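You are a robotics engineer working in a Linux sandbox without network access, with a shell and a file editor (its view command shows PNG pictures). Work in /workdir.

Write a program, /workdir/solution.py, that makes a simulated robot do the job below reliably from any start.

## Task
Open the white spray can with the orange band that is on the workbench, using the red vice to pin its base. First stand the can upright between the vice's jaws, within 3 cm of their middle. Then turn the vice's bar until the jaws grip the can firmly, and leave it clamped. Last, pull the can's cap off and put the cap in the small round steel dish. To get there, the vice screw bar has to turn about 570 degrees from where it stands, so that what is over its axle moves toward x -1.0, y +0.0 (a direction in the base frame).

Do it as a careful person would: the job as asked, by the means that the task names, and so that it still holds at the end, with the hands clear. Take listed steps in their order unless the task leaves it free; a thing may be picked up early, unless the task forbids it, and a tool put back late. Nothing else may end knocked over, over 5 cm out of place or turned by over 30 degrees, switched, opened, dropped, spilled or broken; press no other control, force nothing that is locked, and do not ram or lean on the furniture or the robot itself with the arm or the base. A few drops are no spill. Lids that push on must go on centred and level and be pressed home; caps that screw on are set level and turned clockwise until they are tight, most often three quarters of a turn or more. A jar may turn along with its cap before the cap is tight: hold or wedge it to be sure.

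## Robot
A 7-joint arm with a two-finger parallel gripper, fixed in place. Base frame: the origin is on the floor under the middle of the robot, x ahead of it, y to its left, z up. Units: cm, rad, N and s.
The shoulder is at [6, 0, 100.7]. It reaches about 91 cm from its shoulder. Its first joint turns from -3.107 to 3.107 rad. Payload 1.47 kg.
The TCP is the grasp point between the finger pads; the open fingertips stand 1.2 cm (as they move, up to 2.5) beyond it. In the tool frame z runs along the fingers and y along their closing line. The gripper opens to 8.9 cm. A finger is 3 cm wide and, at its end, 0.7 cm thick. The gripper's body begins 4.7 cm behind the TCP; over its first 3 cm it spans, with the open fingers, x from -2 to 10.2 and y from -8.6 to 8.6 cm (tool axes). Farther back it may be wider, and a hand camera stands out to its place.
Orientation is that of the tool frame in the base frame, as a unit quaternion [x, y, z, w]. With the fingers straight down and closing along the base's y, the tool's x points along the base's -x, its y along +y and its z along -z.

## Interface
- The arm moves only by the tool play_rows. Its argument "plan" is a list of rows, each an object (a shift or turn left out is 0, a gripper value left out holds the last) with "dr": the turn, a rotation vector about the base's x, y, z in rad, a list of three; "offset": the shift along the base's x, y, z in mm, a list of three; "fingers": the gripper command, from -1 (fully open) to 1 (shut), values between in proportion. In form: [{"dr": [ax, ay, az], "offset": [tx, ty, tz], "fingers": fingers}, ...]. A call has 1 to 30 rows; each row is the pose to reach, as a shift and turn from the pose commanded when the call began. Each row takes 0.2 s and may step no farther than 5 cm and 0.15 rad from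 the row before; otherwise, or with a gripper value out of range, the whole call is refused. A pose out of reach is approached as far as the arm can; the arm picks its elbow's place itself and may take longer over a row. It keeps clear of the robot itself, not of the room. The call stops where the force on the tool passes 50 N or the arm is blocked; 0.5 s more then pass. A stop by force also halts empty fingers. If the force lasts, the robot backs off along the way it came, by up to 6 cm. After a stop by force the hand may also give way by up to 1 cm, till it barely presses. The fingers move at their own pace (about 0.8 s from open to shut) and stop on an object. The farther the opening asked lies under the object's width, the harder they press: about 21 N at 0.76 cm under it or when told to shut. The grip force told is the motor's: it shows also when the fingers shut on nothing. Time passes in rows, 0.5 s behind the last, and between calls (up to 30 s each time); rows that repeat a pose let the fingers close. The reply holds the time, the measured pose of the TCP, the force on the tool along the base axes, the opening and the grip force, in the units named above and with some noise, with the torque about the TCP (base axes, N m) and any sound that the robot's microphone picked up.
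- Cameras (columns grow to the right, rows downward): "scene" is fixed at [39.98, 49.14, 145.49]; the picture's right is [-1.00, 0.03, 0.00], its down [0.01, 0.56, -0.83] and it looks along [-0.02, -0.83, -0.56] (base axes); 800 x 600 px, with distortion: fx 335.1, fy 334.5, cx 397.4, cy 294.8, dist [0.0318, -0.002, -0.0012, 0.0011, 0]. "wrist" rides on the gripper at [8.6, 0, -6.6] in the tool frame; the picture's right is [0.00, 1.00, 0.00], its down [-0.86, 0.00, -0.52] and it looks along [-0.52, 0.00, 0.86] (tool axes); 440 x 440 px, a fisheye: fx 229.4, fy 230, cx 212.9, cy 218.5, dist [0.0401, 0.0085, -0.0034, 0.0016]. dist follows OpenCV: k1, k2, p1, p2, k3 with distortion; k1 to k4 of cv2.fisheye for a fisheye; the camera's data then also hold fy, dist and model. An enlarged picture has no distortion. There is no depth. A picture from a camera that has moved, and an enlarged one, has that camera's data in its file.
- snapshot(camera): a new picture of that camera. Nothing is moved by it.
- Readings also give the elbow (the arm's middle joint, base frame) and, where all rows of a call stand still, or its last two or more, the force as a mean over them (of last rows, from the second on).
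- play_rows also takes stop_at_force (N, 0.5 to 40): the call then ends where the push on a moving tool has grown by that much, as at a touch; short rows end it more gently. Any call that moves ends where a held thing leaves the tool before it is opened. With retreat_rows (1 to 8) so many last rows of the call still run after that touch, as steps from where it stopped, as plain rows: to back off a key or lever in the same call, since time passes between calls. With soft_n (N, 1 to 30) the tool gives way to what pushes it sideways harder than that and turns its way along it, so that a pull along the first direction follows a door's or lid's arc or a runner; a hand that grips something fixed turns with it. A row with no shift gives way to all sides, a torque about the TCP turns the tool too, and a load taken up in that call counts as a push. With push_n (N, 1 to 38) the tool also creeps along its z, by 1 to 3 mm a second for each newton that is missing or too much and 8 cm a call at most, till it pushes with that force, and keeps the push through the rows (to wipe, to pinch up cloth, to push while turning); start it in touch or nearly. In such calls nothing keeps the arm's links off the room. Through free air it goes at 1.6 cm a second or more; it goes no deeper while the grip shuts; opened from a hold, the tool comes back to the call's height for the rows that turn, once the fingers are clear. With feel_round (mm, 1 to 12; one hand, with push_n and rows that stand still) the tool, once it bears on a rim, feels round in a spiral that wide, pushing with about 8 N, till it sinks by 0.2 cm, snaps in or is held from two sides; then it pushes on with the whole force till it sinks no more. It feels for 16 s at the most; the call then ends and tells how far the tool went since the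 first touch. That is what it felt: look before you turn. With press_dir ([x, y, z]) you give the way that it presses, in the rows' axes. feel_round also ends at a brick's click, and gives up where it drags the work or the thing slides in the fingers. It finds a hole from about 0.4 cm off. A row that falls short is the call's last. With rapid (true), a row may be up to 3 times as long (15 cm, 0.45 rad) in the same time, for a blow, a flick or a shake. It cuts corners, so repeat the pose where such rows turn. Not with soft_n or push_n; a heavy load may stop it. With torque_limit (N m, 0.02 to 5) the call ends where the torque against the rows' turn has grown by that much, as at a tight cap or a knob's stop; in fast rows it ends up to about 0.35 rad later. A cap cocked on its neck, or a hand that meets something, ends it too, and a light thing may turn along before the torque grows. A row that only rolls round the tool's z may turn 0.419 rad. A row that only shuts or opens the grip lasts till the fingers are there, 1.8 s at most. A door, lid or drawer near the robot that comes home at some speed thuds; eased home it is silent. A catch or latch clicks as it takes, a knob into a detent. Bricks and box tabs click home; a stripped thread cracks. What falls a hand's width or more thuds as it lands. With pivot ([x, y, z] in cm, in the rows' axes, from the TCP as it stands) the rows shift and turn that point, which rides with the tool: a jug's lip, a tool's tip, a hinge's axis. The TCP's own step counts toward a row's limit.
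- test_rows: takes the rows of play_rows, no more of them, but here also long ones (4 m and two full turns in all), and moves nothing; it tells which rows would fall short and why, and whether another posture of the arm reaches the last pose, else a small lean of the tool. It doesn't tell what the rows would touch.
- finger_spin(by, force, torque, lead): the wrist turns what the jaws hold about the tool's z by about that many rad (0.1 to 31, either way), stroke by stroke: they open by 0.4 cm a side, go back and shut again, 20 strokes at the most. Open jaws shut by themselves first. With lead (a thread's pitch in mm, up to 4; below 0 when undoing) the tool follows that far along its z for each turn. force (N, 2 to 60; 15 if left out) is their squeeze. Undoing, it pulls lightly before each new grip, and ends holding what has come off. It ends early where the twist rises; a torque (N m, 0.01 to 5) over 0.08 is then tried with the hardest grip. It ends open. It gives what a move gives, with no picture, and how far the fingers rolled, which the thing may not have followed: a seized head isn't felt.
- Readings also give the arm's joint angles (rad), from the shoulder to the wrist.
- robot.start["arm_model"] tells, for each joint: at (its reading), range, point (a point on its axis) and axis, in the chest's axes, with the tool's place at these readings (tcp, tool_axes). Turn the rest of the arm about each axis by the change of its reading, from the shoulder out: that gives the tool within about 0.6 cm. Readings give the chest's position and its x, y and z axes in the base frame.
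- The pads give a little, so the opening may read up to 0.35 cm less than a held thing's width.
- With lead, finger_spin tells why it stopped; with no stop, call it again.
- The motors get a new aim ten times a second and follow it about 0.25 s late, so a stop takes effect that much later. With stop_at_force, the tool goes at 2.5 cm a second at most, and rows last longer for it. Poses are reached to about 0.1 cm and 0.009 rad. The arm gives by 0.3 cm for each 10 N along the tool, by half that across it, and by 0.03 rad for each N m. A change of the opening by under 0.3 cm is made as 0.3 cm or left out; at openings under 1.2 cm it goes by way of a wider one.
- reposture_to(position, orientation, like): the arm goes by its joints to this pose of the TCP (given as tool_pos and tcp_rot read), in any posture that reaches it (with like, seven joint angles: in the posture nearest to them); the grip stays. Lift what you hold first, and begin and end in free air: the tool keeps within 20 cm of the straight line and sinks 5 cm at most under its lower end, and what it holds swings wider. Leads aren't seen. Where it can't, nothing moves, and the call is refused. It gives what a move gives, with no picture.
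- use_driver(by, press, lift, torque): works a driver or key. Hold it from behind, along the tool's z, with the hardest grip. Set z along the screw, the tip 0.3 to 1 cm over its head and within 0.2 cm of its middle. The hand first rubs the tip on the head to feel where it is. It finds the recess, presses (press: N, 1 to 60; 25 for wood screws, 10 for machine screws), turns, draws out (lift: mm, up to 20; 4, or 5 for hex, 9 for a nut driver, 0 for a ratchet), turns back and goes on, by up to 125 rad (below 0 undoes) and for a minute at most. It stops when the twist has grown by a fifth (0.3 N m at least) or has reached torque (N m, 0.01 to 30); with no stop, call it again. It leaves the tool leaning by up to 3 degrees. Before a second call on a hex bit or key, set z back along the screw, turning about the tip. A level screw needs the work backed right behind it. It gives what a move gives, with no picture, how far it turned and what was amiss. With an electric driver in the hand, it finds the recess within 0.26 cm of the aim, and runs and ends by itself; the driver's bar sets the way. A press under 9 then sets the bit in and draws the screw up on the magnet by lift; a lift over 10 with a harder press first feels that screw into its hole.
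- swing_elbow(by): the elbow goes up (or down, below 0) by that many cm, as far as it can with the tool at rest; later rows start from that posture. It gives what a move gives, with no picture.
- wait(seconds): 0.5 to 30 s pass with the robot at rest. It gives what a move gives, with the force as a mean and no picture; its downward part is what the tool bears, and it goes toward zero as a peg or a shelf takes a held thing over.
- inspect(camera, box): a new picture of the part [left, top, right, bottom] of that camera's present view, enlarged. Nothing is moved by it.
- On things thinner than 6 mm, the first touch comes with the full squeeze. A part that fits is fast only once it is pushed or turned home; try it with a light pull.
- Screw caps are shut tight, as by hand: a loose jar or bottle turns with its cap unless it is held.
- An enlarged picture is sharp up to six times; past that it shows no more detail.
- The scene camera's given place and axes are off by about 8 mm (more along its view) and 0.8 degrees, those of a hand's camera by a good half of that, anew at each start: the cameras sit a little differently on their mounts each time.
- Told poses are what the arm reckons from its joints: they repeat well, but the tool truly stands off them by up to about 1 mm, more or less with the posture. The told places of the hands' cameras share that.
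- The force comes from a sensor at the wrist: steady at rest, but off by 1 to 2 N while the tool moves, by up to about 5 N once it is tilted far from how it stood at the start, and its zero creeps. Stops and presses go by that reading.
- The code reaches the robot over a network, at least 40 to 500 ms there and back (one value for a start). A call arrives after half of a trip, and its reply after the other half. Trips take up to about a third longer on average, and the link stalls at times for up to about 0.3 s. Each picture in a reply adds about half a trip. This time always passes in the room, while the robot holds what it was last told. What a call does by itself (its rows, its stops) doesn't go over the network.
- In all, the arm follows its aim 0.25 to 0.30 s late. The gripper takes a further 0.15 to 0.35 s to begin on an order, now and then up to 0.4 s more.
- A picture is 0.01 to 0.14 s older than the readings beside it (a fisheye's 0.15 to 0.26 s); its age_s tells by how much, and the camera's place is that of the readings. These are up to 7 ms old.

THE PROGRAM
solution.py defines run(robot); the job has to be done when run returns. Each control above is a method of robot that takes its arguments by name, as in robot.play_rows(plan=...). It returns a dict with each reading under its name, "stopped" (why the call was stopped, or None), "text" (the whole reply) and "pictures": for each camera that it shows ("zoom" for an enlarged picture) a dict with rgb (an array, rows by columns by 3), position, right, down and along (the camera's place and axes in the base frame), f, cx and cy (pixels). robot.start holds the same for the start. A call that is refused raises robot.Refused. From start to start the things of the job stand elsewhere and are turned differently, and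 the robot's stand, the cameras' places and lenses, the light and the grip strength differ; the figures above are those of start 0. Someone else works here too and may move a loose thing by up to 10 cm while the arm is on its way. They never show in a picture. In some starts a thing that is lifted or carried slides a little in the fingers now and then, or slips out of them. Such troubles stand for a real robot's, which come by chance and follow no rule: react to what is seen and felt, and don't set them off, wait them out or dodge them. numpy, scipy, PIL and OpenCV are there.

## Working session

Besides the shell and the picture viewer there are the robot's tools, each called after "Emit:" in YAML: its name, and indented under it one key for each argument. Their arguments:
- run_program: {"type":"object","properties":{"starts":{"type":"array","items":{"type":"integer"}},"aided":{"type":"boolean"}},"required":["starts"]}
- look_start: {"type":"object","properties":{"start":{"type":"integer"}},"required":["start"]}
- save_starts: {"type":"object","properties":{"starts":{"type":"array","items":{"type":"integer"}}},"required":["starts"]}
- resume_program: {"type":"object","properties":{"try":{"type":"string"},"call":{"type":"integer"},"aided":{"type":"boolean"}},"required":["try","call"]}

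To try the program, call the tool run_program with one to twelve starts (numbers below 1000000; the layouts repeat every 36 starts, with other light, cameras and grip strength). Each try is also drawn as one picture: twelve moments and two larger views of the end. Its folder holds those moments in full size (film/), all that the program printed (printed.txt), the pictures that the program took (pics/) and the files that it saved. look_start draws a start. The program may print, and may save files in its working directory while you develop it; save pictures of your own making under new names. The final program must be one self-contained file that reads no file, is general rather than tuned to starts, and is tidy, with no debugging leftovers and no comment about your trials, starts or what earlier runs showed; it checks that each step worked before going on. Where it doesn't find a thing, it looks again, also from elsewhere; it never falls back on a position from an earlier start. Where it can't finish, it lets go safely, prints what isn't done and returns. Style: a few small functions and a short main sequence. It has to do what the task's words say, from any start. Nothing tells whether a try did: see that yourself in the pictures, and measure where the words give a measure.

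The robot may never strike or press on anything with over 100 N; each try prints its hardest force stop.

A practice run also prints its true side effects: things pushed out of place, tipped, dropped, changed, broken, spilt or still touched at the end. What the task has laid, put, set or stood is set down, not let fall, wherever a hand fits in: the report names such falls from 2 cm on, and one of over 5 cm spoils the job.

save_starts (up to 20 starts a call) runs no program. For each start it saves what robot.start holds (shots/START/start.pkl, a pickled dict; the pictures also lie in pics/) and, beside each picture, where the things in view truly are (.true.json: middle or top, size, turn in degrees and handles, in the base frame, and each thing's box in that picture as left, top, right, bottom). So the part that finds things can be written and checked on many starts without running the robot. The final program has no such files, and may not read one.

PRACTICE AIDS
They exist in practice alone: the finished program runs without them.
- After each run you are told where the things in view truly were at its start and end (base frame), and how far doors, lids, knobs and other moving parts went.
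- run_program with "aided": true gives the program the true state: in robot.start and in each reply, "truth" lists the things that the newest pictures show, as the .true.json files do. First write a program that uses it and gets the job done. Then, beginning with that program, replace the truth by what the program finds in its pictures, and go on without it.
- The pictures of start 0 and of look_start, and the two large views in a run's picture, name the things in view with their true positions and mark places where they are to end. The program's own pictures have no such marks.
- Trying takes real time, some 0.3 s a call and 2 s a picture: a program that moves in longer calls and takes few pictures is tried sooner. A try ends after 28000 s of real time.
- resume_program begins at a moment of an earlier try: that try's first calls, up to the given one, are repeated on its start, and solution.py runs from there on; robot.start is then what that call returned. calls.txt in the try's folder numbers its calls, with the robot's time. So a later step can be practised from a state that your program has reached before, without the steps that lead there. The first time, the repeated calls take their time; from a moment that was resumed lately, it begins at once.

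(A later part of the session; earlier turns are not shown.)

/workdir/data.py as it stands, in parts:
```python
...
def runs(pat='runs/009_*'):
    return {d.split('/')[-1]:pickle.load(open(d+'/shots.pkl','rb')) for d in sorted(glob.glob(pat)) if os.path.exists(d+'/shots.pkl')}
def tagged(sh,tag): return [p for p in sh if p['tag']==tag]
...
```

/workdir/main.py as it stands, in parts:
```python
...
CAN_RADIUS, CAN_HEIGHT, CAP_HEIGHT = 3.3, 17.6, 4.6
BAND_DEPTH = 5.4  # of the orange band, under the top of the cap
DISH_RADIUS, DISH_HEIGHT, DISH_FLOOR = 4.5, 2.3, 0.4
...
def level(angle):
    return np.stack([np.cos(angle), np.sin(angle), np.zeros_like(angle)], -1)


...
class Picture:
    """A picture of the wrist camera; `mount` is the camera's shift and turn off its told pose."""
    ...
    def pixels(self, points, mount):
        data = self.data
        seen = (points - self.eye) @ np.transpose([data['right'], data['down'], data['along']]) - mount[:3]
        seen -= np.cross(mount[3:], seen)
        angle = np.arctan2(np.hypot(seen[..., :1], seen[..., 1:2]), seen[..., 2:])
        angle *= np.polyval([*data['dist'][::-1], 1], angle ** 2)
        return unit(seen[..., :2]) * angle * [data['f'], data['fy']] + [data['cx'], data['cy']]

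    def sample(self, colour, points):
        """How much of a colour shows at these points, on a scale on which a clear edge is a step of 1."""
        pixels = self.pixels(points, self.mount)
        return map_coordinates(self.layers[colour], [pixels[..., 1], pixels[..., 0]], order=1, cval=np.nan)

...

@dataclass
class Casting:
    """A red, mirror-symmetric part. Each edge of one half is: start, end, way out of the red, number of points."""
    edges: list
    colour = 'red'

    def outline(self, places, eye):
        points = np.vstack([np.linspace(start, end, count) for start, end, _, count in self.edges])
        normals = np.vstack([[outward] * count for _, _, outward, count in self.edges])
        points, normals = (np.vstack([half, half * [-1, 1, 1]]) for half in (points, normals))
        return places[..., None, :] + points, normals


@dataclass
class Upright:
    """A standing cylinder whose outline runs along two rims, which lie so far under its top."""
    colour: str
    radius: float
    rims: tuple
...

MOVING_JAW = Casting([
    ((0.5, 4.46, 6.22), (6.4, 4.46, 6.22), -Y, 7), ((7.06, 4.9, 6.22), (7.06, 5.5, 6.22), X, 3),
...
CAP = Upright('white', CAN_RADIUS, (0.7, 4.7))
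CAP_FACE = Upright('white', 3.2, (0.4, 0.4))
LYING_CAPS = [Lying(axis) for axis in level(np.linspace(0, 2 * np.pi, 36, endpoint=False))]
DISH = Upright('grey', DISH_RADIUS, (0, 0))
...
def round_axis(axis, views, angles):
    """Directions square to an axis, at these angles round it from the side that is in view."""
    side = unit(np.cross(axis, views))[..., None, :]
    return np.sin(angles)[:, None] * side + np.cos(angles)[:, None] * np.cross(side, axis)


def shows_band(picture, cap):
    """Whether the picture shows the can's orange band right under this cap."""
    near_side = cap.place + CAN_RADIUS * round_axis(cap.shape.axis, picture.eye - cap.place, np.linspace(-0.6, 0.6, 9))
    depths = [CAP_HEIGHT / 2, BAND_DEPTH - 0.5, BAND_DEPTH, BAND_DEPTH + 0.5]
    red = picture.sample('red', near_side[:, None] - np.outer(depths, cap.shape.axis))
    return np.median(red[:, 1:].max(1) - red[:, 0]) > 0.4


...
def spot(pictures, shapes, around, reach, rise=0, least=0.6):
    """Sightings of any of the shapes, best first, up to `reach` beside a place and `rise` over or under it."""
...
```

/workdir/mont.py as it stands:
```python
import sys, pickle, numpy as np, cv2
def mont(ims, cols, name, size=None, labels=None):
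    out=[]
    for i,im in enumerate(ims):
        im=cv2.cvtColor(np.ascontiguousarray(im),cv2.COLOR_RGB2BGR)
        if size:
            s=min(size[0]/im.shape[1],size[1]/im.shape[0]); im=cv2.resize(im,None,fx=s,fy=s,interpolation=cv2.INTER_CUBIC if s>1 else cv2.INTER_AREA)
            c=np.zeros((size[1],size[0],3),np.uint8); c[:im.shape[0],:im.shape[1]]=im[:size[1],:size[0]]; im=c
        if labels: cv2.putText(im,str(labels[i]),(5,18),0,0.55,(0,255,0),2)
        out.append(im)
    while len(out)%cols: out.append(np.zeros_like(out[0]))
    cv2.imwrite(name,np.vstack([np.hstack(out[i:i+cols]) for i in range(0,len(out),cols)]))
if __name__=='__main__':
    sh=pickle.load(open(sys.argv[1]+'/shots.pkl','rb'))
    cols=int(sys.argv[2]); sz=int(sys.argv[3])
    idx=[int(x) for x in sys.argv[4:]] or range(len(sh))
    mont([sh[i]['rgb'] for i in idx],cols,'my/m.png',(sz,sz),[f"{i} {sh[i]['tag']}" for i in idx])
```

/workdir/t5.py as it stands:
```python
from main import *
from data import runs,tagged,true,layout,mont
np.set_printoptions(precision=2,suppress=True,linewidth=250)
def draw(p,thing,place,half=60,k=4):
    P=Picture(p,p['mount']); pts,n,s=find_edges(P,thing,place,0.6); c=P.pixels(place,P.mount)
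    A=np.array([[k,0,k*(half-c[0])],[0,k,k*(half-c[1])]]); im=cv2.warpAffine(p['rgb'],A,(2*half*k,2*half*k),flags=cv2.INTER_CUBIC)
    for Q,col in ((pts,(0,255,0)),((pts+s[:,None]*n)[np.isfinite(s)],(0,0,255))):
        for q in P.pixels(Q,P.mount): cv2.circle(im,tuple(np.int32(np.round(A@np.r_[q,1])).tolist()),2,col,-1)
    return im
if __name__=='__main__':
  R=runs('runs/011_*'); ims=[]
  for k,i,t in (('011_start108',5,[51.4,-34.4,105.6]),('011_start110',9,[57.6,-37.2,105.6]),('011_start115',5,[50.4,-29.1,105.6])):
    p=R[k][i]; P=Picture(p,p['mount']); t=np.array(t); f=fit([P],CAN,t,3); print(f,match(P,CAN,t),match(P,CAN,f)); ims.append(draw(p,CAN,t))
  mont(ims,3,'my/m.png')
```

View /workdir/my/m.png

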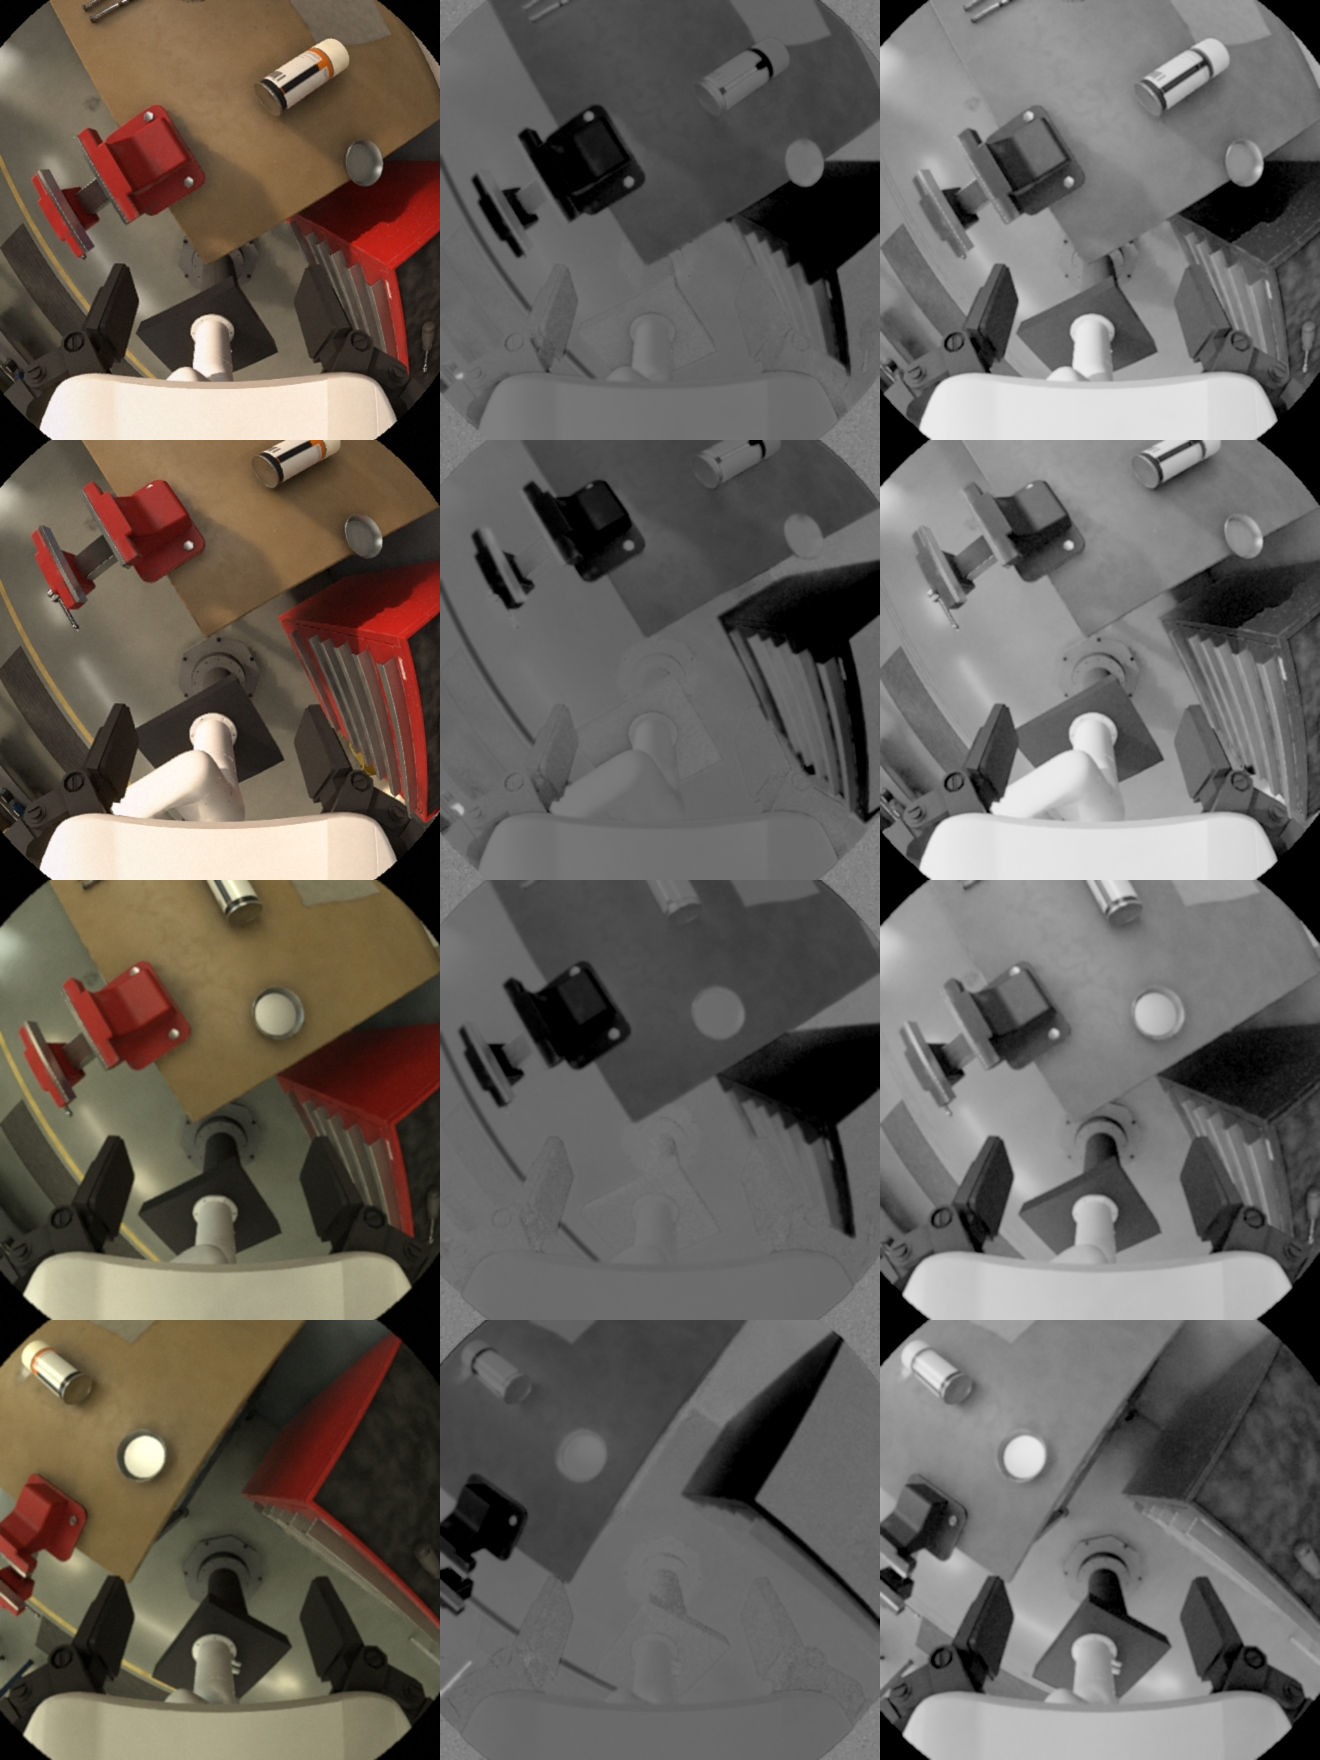

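```bash
cd /workdir && python3 - <<'E'
import re
s=open('main.py').read()
a=s.index('@dataclass\nclass Lying'); b=s.index('MOVING_JAW = ')
s=s[:a]+'''@dataclass
class Lying:
    """The can on its side, with its cap toward `axis`."""
    axis: np.ndarray
    colour = 'grey'

    def outline(self, places, eye):
        arc = round_axis(self.axis, eye - places, np.linspace(-1, 1, 8))
        sides = round_axis(self.axis, eye - places, np.repeat([-np.pi / 2, np.pi / 2], 16))
        beyond = ((eye - places) @ self.axis)[..., None, None]
        points = [-np.sign(beyond) * 0.8 * CAN_RADIUS * arc,
                  np.sign(beyond + CAN_HEIGHT) * CAN_RADIUS * arc - CAN_HEIGHT * self.axis,
                  CAN_RADIUS * sides - np.outer(np.tile(np.linspace(1, CAN_HEIGHT - 1, 16), 2), self.axis)]
        normals = np.broadcast_arrays(self.axis, -self.axis, arc)[:2]
        return places[..., None, :] + np.concatenate(points, -2), np.concatenate([*normals, sides], -2)


'''+s[b:]
s=s.replace("LYING_CAPS = [Lying(axis) for axis in level(np.linspace(0, 2 * np.pi, 36, endpoint=False))]","LYING_CANS = [Lying(axis) for axis in level(np.radians(np.arange(0, 360, 5)))]").replace('LYING_CAPS','LYING_CANS')
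s=s.replace("""    red = picture.sample('red', near_side[:, None] - np.outer(depths, cap.shape.axis))
    return np.median(red[:, 1:].max(1) - red[:, 0]) > 0.4""","""    grey = picture.sample('grey', near_side[:, None] - np.outer(depths, cap.shape.axis))
    return np.median(grey[:, 0] - grey[:, 1:].min(1)) > 1.3""")
open('main.py','w').write(s)
E
cat > t6.py <<'E'
from main import *
import main
from data import runs,tagged,true,layout,mont
from t5 import draw
import time
from multiprocessing import Pool
R=runs('runs/011_start1[12][06]')
def band(picture,cap):
    near_side = cap.place + CAN_RADIUS * round_axis(cap.shape.axis, picture.eye - cap.place, np.linspace(-0.6, 0.6, 9))
    red = -picture.sample('grey', near_side[:, None] - np.outer([2.3,4.9,5.4,5.9], cap.shape.axis))
    return np.median(red[:, 1:].max(1) - red[:, 0])
def job(a):
    k,p=a
    P=Picture(p,p['mount']); t=time.time(); f=spot([P],LYING_CANS,np.r_[P.eye[:2],91.3],35,0,0.45)
    print(k,P.eye,round(time.time()-t),*[f'| {x.place[:2]} {x.share:.2f} {np.degrees(np.arctan2(*x.shape.axis[1::-1])):.0f} {band(P,x):.1f}' for x in f[:4]],flush=True)
    if f: return draw(p,f[0].shape,f[0].place,110,2)
with Pool(6) as pool:
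    ims=pool.map(job,[(k,p) for k in ('011_start116','011_start120') for p in tagged(R[k],'sightings<find<stand_can')[1:10]])
mont([i for i in ims if i is not None],4,'my/m.png')
E
nproc; OMP_NUM_THREADS=1 python3 t6.py
```

```text
2
011_start116 [ 37.88  -3.24 128.43] 108 | [ 50.74 -36.5 ] 0.62 95 -0.1 | [ 50.24 -30.97] 0.56 95 0.1 | [ 11.05 -20.8 ] 0.56 180 0.1 | [  4.92 -20.79] 0.48 180 0.0
011_start116 [ 30.25 -37.8  128.45] 110 | [ 52.42 -54.75] 0.75 -85 7.3 | [ 50.88 -37.26] 0.67 95 0.0 | [ 49.17 -31.35] 0.58 100 -0.2 | [ 51.83 -49.05] 0.56 -85 -0.0
011_start116 [ 50.9   -4.57 128.42] 112 | [ 50.89 -36.42] 0.65 95 0.0 | [ 50.31 -31.01] 0.50 95 0.2 | [ 30.83 -21.52] 0.48 0 -0.0 | [ 51.22 -40.07] 0.46 95 -0.0
011_start116 [ 44.44 -23.53 128.4 ] 114 | [ 50.17 -36.98] 0.69 100 -0.0 | [ 52.44 -54.77] 0.67 -85 5.9 | [ 51.15 -39.28] 0.60 95 0.1 | [ 52.72 -57.16] 0.60 -85 -1.3
011_start116 [ 33.4  -16.76 128.36] 142 | [ 20.81 -31.57] 0.52 0 -0.2 | [ 12.41 -29.12] 0.52 180 -0.0 | [  3.02 -32.71] 0.52 -175 -0.0 | [ 36.18 -47.61] 0.48 10 -0.1
011_start116 [ 58.97 -32.41 128.38] 111 | [ 52.51509272 -54.97639588] 0.79 -85 8.4 | [ 50.97164851 -37.37602255] 0.65 95 -0.0 | [ 50.35488478 -31.20527886] 0.54 95 -0.0 | [ 51.94128332 -49.10154214] 0.54 -85 -0.1
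011_start116 [ 67.64  -6.18 128.43] 114 | [ 50.8  -36.51] 0.71 95 0.1 | [ 50.73 -40.78] 0.58 100 0.0 | [ 49.14 -31.21] 0.52 100 -0.1
011_start120 [ 30.45 -37.85 128.57] 146 | [ 61.84 -40.18] 0.54 170 0.1 | [ 65.92 -40.95] 0.50 170 0.0 | [ 12.2  -64.12] 0.48 -90 -0.0 | [ 14.9  -49.29] 0.46 0 0.1
011_start120 [ 50.81  -4.42 128.56] 140 | [ 62.64 -39.96] 0.60 165 -0.0 | [ 56.47 -39.54] 0.54 170 -0.2 | [ 60.11 -40.2 ] 0.54 170 -0.3
011_start120 [ 33.31 -16.78 128.55] 140 | [ 12.53441271 -43.44450322] 0.58 0 0.2 | [ 32.08856975 -38.89650505] 0.58 80 0.3 | [ 22.57376926 -31.5296454 ] 0.48 0 -0.1 | [  3.7922092  -31.53402752] 0.46 180 0.0
011_start116 [ 39.56 -52.17 128.39] 192 | [ 50.96 -36.88] 0.79 95 0.1 | [ 52.52 -54.72] 0.67 -85 7.9 | [ 49.25 -31.17] 0.58 100 0.1 | [ 52.3  -48.52] 0.56 -80 0.0
011_start120 [ 58.84 -32.48 128.57] 86 | [ 80.14 -43.64] 0.94 -10 4.7 | [ 62.69 -40.57] 0.77 170 -0.0 | [ 56.47 -39.47] 0.56 170 0.0 | [78.64  1.67] 0.54 5 0.0
011_start120 [ 37.81  -3.15 128.59] 98 | [ 31.62622492 -21.22361897] 0.58 90 -0.2 | [ 31.63330356 -38.60084631] 0.58 -90 -0.1 | [ 25.53613121 -20.84682083] 0.54 0 -1.2 | [  7.73301558 -20.84340324] 0.54 180 -0.0
011_start120 [ 67.68  -6.08 128.61] 66 | [ 62.18470984 -40.55633925] 0.94 170 -0.0 | [ 56.42003892 -39.54992961] 0.62 170 -0.0 | [ 79.85141304 -41.65513998] 0.52 0 5.3 | [ 64.89545    -41.09968728] 0.52 170 0.0
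011_start120 [ 39.58 -52.24 128.44] 84 | [ 62.61 -54.74] 0.46 80 -0.0 | [ 59.55 -57.74] 0.46 175 0.0 | [ 59.56 -72.06] 0.46 -100 0.0
Still running in the background as job /tmp/bash_jobs.1000/b70e845ed875 (pid 3195).
```

View /workdir/my/m.png

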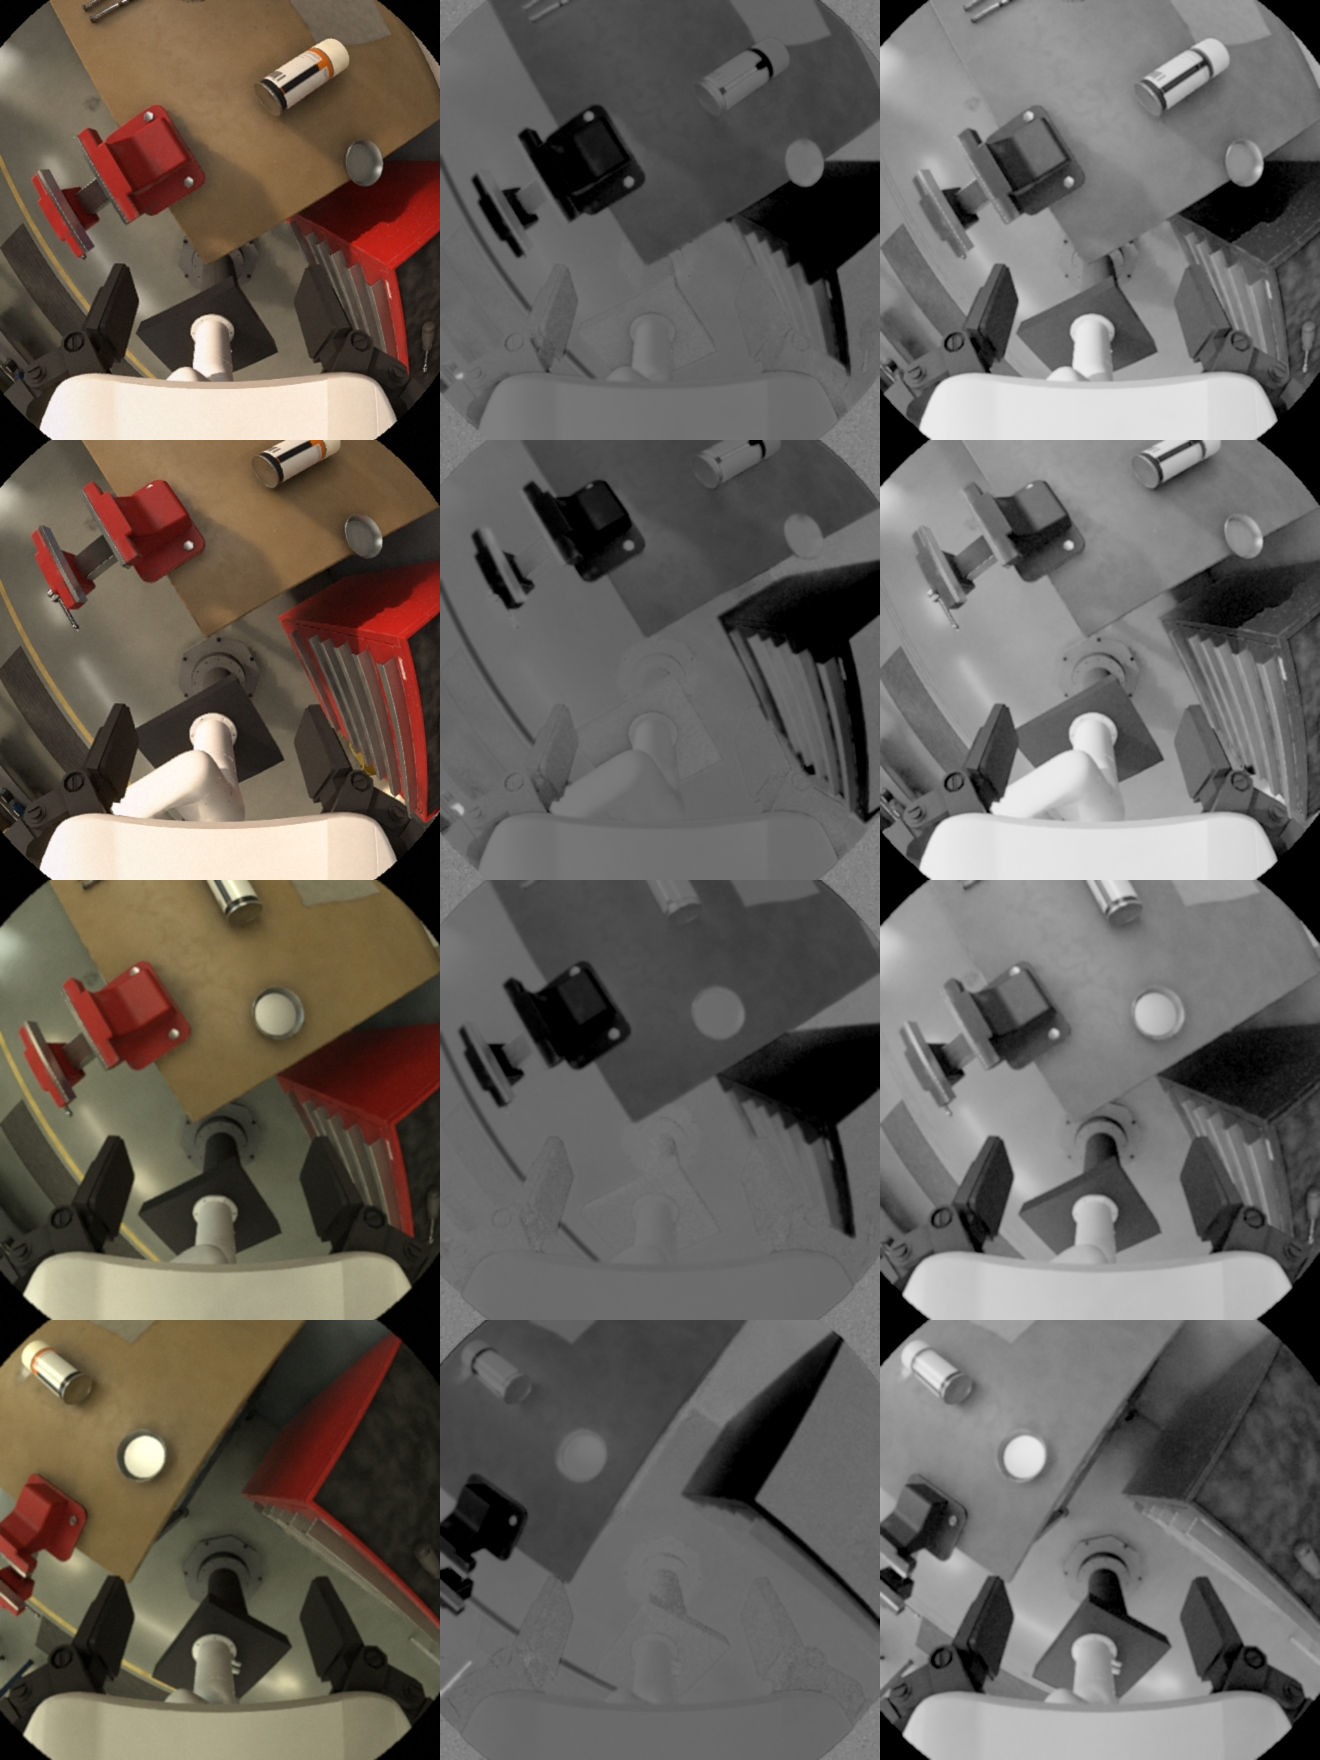

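```bash
cd /workdir && sleep 45; tail -3 /tmp/bash_jobs.1000/b70e845ed875/stdout; cat /tmp/bash_jobs.1000/b70e845ed875/rc; tail -3 /tmp/bash_jobs.1000/b70e845ed875/stderr; ps aux | grep t6 | head; free -m
```

```text
011_start120 [ 37.81  -3.15 128.59] 98 | [ 31.62622492 -21.22361897] 0.58 90 -0.2 | [ 31.63330356 -38.60084631] 0.58 -90 -0.1 | [ 25.53613121 -20.84682083] 0.54 0 -1.2 | [  7.73301558 -20.84340324] 0.54 180 -0.0
011_start120 [ 67.68  -6.08 128.61] 66 | [ 62.18470984 -40.55633925] 0.94 170 -0.0 | [ 56.42003892 -39.54992961] 0.62 170 -0.0 | [ 79.85141304 -41.65513998] 0.52 0 5.3 | [ 64.89545    -41.09968728] 0.52 170 0.0
011_start120 [ 39.58 -52.24 128.44] 84 | [ 62.61 -54.74] 0.46 80 -0.0 | [ 59.55 -57.74] 0.46 175 0.0 | [ 59.56 -72.06] 0.46 -100 0.0
agent     3247  0.0  0.0   4320  2640 ?        S    07:44   0:00 grep t6
               total        used        free      shared  buff/cache   available
Mem:            3984         613        3447          13          96        3371
Swap:              0           0           0cat: /tmp/bash_jobs.1000/b70e845ed875/rc: No such file or directory
```

```bash
cd /workdir && kill -- -$(cat /tmp/bash_jobs.1000/b70e845ed875/pid); python3 - <<'E'
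s=open('main.py').read()
a=s.index('@dataclass\nclass Lying'); b=s.index('MOVING_JAW = ')
s=s[:a]+'''@dataclass
class Lying:
    """The can on its side, with its cap toward `axis`: its two ends, the edge of its band, and its two sides."""
    axis: np.ndarray
    colour = 'grey'

    def outline(self, places, eye):
        arc = CAN_RADIUS * round_axis(self.axis, eye - places, np.linspace(-1, 1, 10))
        sides = round_axis(self.axis, eye - places, np.repeat([-np.pi / 2, np.pi / 2], 12))
        beyond = ((eye - places) @ self.axis)[..., None, None]
        points = [-np.sign(beyond) * 0.8 * arc, np.sign(beyond + CAN_HEIGHT) * arc - CAN_HEIGHT * self.axis,
                  arc - CAP.rims[1] * self.axis,
                  CAN_RADIUS * sides - np.outer(np.tile(np.r_[1:4:3j, 8:17:9j], 2), self.axis)]
        normals = [np.broadcast_to(way * self.axis, arc.shape) for way in (1, -1, -1)] + [sides]
        return places[..., None, :] + np.concatenate(points, -2), np.concatenate(normals, -2)


'''+s[b:]
open('main.py','w').write(s)
E
cat > t6.py <<'E'
from main import *
from data import runs,tagged,true,layout,mont
from t5 import draw
import time
R=runs('runs/011_start1[12][06]'); ims=[]
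for k,c,h in (('011_start116',[52.5,-54.8,91.3],275),('011_start120',[80,-43.6,91.3],350)):
  for p in R[k][9:]:
    P=Picture(p,p['mount']); q=P.pixels(np.array(c),P.mount)
    if not (10<q[0]<430 and 10<q[1]<300) or len(ims)>=(4 if h==275 else 8): continue
    t=time.time(); f=spot([P],[LYING_CANS[(h//5+j)%72] for j in (-2,-1,0,1,2)],np.array(c),3,0,0.45)
    print(k,P.eye,round(time.time()-t),*[f'| {x.place[:2]} {x.share:.2f} {np.degrees(np.arctan2(*x.shape.axis[1::-1])):.0f} {shows_band(P,x)}' for x in f[:4]],flush=True)
    if f: ims.append(draw(p,f[0].shape,f[0].place,100,3))
mont(ims,4,'my/m.png',(480,480))
E
OMP_NUM_THREADS=1 python3 t6.py
```

```text
011_start116 [ 44.44 -23.53 128.4 ] 0 | [ 52.37 -54.56] 0.61 -85 True | [ 52.67 -57.15] 0.48 -85 False
011_start116 [ 30.25 -37.8  128.45] 0 | [ 52.35 -54.64] 0.69 -85 True
011_start116 [ 54.52  -8.86 128.4 ] 0 | [ 53.37 -54.35] 0.59 -80 True
011_start116 [ 44.65 -30.75 128.39] 0 | [ 53.27 -54.25] 0.48 -80 True
011_start120 [ 30.45 -37.85 128.57] 0 | [ 79.54 -43.36] 0.54 -10 True | [ 83.37 -44.02] 0.46 -10 False
011_start120 [ 50.81  -4.42 128.56] 1 | [ 79.53 -42.63] 0.69 -5 True | [ 81.65 -44.  ] 0.56 -10 False
011_start120 [ 58.84 -32.48 128.57] 1 | [ 80.06 -43.64] 0.76 -10 True
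011_start120 [ 39.58 -52.24 128.44] 0 | [ 79.61 -42.77] 0.46 -5 True
```

View /workdir/my/m.png

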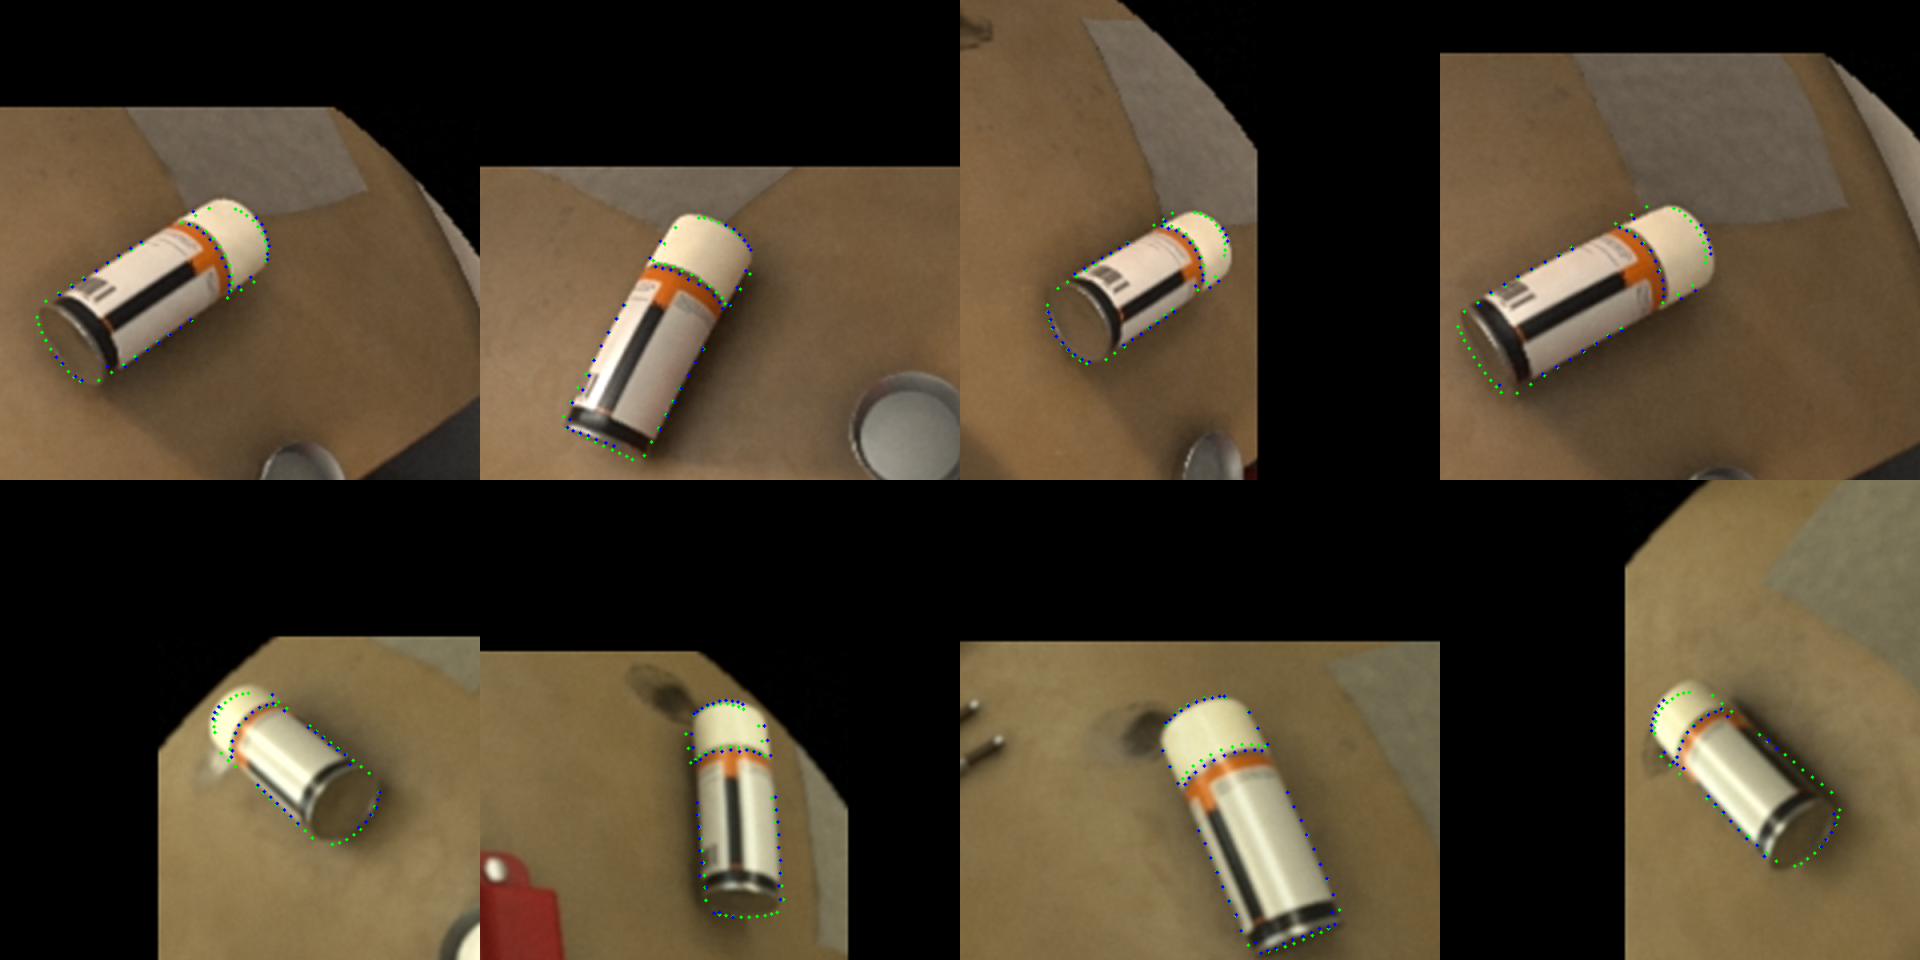

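```bash
cd /workdir && python3 - <<'E'
s=open('main.py').read()
a=s.index('@dataclass\nclass Lying'); b=s.index('MOVING_JAW = ')
s=s[:a]+'''@dataclass
class Lying:
    """The can on its side, with its cap toward `axis`: its top, the edge of its band, its foot and its two sides."""
    axis: np.ndarray
    colour = 'grey'

    def outline(self, places, eye):
        arc = CAN_RADIUS * round_axis(self.axis, eye - places, np.linspace(-1, 1, 10))
        sides = round_axis(self.axis, eye - places, np.repeat([-np.pi / 2, np.pi / 2], 12))
        points = [-np.sign((eye - places) @ self.axis)[..., None, None] * 0.9 * arc,
                  arc - BAND_TOP * self.axis, arc - (CAN_HEIGHT - 0.1) * self.axis,
                  CAN_RADIUS * sides - np.outer(np.tile(np.r_[1:4:3j, 8:17:9j], 2), self.axis)]
        normals = [np.broadcast_to(way * self.axis, arc.shape) for way in (1, -1, -1)] + [sides]
        return places[..., None, :] + np.concatenate(points, -2), np.concatenate(normals, -2)


'''+s[b:]
s=s.replace("BAND_DEPTH = 5.4  # of the orange band, under the top of the cap","BAND_TOP = 4.95  # where the orange band begins, under the top of the cap")
s=s.replace("depths = [CAP_HEIGHT / 2, BAND_DEPTH - 0.5, BAND_DEPTH, BAND_DEPTH + 0.5]","depths = [CAP_HEIGHT / 2, BAND_TOP, BAND_TOP + 0.5, BAND_TOP + 1]")
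open('main.py','w').write(s)
E
sed -i 's/(4 if h==275 else 8)/(12 if h==275 else 24)/' t6.py; OMP_NUM_THREADS=1 python3 t6.py
```

```text
011_start116 [ 44.44 -23.53 128.4 ] 0 | [ 52.38 -54.53] 0.74 -85 True
011_start116 [ 30.25 -37.8  128.45] 0 | [ 53.2  -54.45] 0.74 -80 True
011_start116 [ 54.52  -8.86 128.4 ] 1 | [ 52.41 -54.51] 0.70 -85 True
011_start116 [ 44.65 -30.75 128.39] 1 | [ 52.33 -54.53] 0.72 -85 True
011_start116 [ 29.76 -16.43 128.44] 0 | [ 52.3  -54.44] 0.69 -85 True | [ 54.31 -54.24] 0.50 -75 True
011_start116 [ 58.97 -32.41 128.38] 0 | [ 52.43 -54.58] 0.81 -85 True
011_start116 [ 39.56 -52.17 128.39] 0 | [ 52.46 -54.66] 0.74 -85 True | [ 54.46 -54.24] 0.46 -75 True
011_start116 [ 67.64  -6.18 128.43] 0 | [ 53.24 -54.35] 0.72 -80 True
011_start116 [ 44.53 -23.55 128.38] 0 | [ 52.37 -54.52] 0.76 -85 True
011_start116 [ 30.37 -37.94 128.34] 0 | [ 52.32 -54.58] 0.72 -85 True | [ 54.31 -54.24] 0.48 -75 True
011_start116 [ 29.86 -16.28 128.39] 0 | [ 52.28 -54.43] 0.69 -85 True | [ 54.38 -54.23] 0.48 -75 True
011_start116 [ 58.87 -32.43 128.36] 1 | [ 52.44 -54.59] 0.83 -85 True
011_start120 [ 30.45 -37.85 128.57] 0 | [ 79.69 -43.39] 0.59 -10 True
011_start120 [ 50.81  -4.42 128.56] 0 | [ 79.5  -43.63] 0.83 -10 True | [ 79.56 -41.4 ] 0.61 0 True | [ 79.16 -45.73] 0.52 -20 True
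011_start120 [ 58.84 -32.48 128.57] 0 | [ 79.47 -43.55] 0.87 -10 True | [ 79.62 -41.51] 0.48 0 True
011_start120 [ 39.58 -52.24 128.44] 0 | [ 79.86 -43.78] 0.56 -15 True
011_start120 [ 67.68  -6.08 128.61] 0 | [ 79.45 -43.61] 1.00 -10 True | [ 79.74 -41.62] 0.67 0 True
011_start120 [ 30.37 -37.87 128.6 ] 0 | [ 79.67 -43.38] 0.57 -10 True
011_start120 [ 50.85  -4.5  128.54] 0 | [ 79.56 -43.71] 0.89 -10 True | [ 79.56 -41.49] 0.54 0 True | [ 79.14 -45.9 ] 0.50 -20 True | [ 81.89 -44.08] 0.46 -10 False
011_start120 [ 58.92 -32.4  128.63] 0 | [ 79.46 -43.56] 0.87 -10 True
011_start120 [ 39.58 -52.08 128.51] 0 | [ 79.75 -43.41] 0.57 -10 True
011_start120 [ 67.59  -6.25 128.61] 0 | [ 79.49 -43.64] 0.98 -10 True
011_start120 [ 30.32 -37.88 128.54] 0 | [ 79.69 -43.44] 0.59 -10 True
011_start120 [ 50.74  -4.56 128.56] 0 | [ 79.51 -43.7 ] 0.87 -10 True | [ 79.57 -41.46] 0.52 0 True | [ 79.15 -45.76] 0.48 -20 True
```

```bash
cd /workdir && cat main.py devwrap.py > solution.py; for s in 116 120; do sed -n 28,50p runs/011_start$s/calls.txt | cut -c1-150; echo; done; head -3 runs/012_start116/calls.txt | cut -c1-150; tail -3 runs/012_start116/calls.txt | cut -c1-150
```

```text
28 43.1 s play_rows
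29 44.2 s wait
30 44.3 s snapshot
31 45.2 s play_rows
32 46.7 s wait
33 49.7 s play_rows
34 51.7 s play_rows
35 56.0 s play_rows
36 59.0 s play_rows
37 60.6 s wait
38 64.5 s play_rows
39 66.1 s wait
40 67.9 s play_rows
41 69.8 s play_rows
42 70.6 s play_rows
43 71.6 s play_rows
44 73.2 s play_rows
45 74.3 s wait
46 74.3 s snapshot
47 78.1 s play_rows
48 79.2 s wait
49 79.2 s snapshot
50 81.7 s play_rows

28 48.3 s play_rows
29 49.5 s wait
30 49.8 s snapshot
31 51.0 s play_rows
32 52.7 s wait
33 56.8 s play_rows
34 59.1 s play_rows
35 62.9 s play_rows
36 64.7 s play_rows
37 66.4 s wait
38 68.2 s play_rows
39 70.4 s play_rows
40 71.5 s play_rows
41 72.7 s play_rows
42 75.1 s play_rows
43 76.3 s wait
44 76.6 s snapshot
45 80.8 s play_rows
46 82.0 s wait
47 82.3 s snapshot
48 85.4 s play_rows
49 86.6 s wait
50 86.9 s snapshot

1 3.6 s reposture_to
2 4.4 s play_rows
3 5.5 s wait
38 60.6 s snapshot
39 60.7 s snapshot
40 60.9 s inspect
```

Emit:
resume_program:
  try: "011_start116"
  call: 45

```text
start 116: the program ran to its end; ended at 554 s after 227 calls; force stops 0; side effects: lab dish was pushed out of place; lubricant can/cap was dropped, not set down; picture: runs/013_start116/film.png
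truly, at the start (base frame, cm): brake cleaner can middle [52.0, -38.0, 96.1], turned 0.0 degrees; vice jaw middle [52.0, -2.8, 95.0], slid to 7.2 (shut 0.0, open 8.0); vice screw bar middle [52.0, 4.7, 92.6], turned to 4320.0 degrees (shut 0.0, open 200.0); sample dish middle [42.2, -50.3, 89.1], turned -170.0 degrees; lid middle [52.0, -38.0, 103.3], turned 0.0 degrees
truly, at the end (base frame, cm): brake cleaner can middle [52.1, -6.7, 102.3], turned 99.0 degrees; vice jaw middle [52.0, -3.7, 95.0], slid to 6.26 (shut 0.0, open 8.0); vice screw bar middle [52.0, 3.8, 92.6], turned to 3753.5 degrees (shut 0.0, open 200.0); sample dish middle [32.2, -49.7, 89.1], turned 150.0 degrees; lid middle [32.3, -49.8, 90.7], turned 45.0 degrees; third left small parts cabinet drawer middle [-5.4, -81.0, 140.2], slid to 0.0 (shut 0.0, open 12.5)
truly, parts that move: vice jaw slides from 0 (shut) to 80 (open) mm: 72 at the start, 62.6 to 72 on the way, 62.6 at the end; vice screw bar turns from 0 (shut) to 200 (open) degrees: 4320 at the start, 3753.4 to 4320 on the way, 3753.5 at the end; keys drawer slides from 0 (shut) to 408 (open) mm: 0 at the start, 0 to 0 on the way, 0 at the end; springs drawer slides from 0 (shut) to 408 (open) mm: 0 at the start, 0 to 0 on the way, 0 at the end; inserts drawer slides from 0 (shut) to 408 (open) mm: 0 at the start, 0 to 0 on the way, 0 at the end; bottom left small parts cabinet drawer slides from 0 (shut) to 125 (open) mm: 0 at the start, 0 to 0 on the way, 0 at the end; third left small parts cabinet drawer slides from 0 (shut) to 125 (open) mm: 0 at the start, 0 to 0 on the way, 0 at the end
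stand_can: the can had fallen over
Done: the can is clamped in the vice and its cap is in the dish.
```

Emit:
resume_program:
  try: "011_start120"
  call: 43

```text
start 120: the program ran to its end; ended at 954 s after 345 calls; force stops 0; side effects: none; picture: runs/014_start120/film.png
truly, at the start (base frame, cm): brake cleaner can middle [57.0, -38.0, 96.1], turned 0.0 degrees; vice jaw middle [57.0, -2.8, 95.0], slid to 7.2 (shut 0.0, open 8.0); vice screw bar middle [57.0, 4.7, 92.6], turned to 4320.0 degrees (shut 0.0, open 200.0); sample dish middle [44.4, -36.0, 89.1], turned 110.0 degrees; lid middle [57.0, -38.0, 103.3], turned 0.0 degrees
truly, at the end (base frame, cm): brake cleaner can middle [57.1, -6.7, 102.3], turned 45.0 degrees; vice jaw middle [57.0, -3.7, 95.0], slid to 6.26 (shut 0.0, open 8.0); vice screw bar middle [57.0, 3.8, 92.6], turned to 3753.6 degrees (shut 0.0, open 200.0); sample dish middle [44.4, -36.0, 89.1], turned 110.0 degrees; lid middle [44.5, -36.0, 90.7], turned 9.0 degrees
truly, parts that move: vice jaw slides from 0 (shut) to 80 (open) mm: 72 at the start, 62.6 to 72 on the way, 62.6 at the end; vice screw bar turns from 0 (shut) to 200 (open) degrees: 4320 at the start, 3753.6 to 4320 on the way, 3753.6 at the end; keys drawer slides from 0 (shut) to 408 (open) mm: 0 at the start, 0 to 0 on the way, 0 at the end; springs drawer slides from 0 (shut) to 408 (open) mm: 0 at the start, 0 to 0 on the way, 0 at the end; inserts drawer slides from 0 (shut) to 408 (open) mm: 0 at the start, 0 to 0 on the way, 0 at the end
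stand_can: a pose is out of reach
stand_can: a pose is out of reach
stand_can: stopped in row 8: the held thing left the tool; the commanded pose is now the measured one
stand_can: the can had fallen over
Done: the can is clamped in the vice and its cap is in the dish.
```

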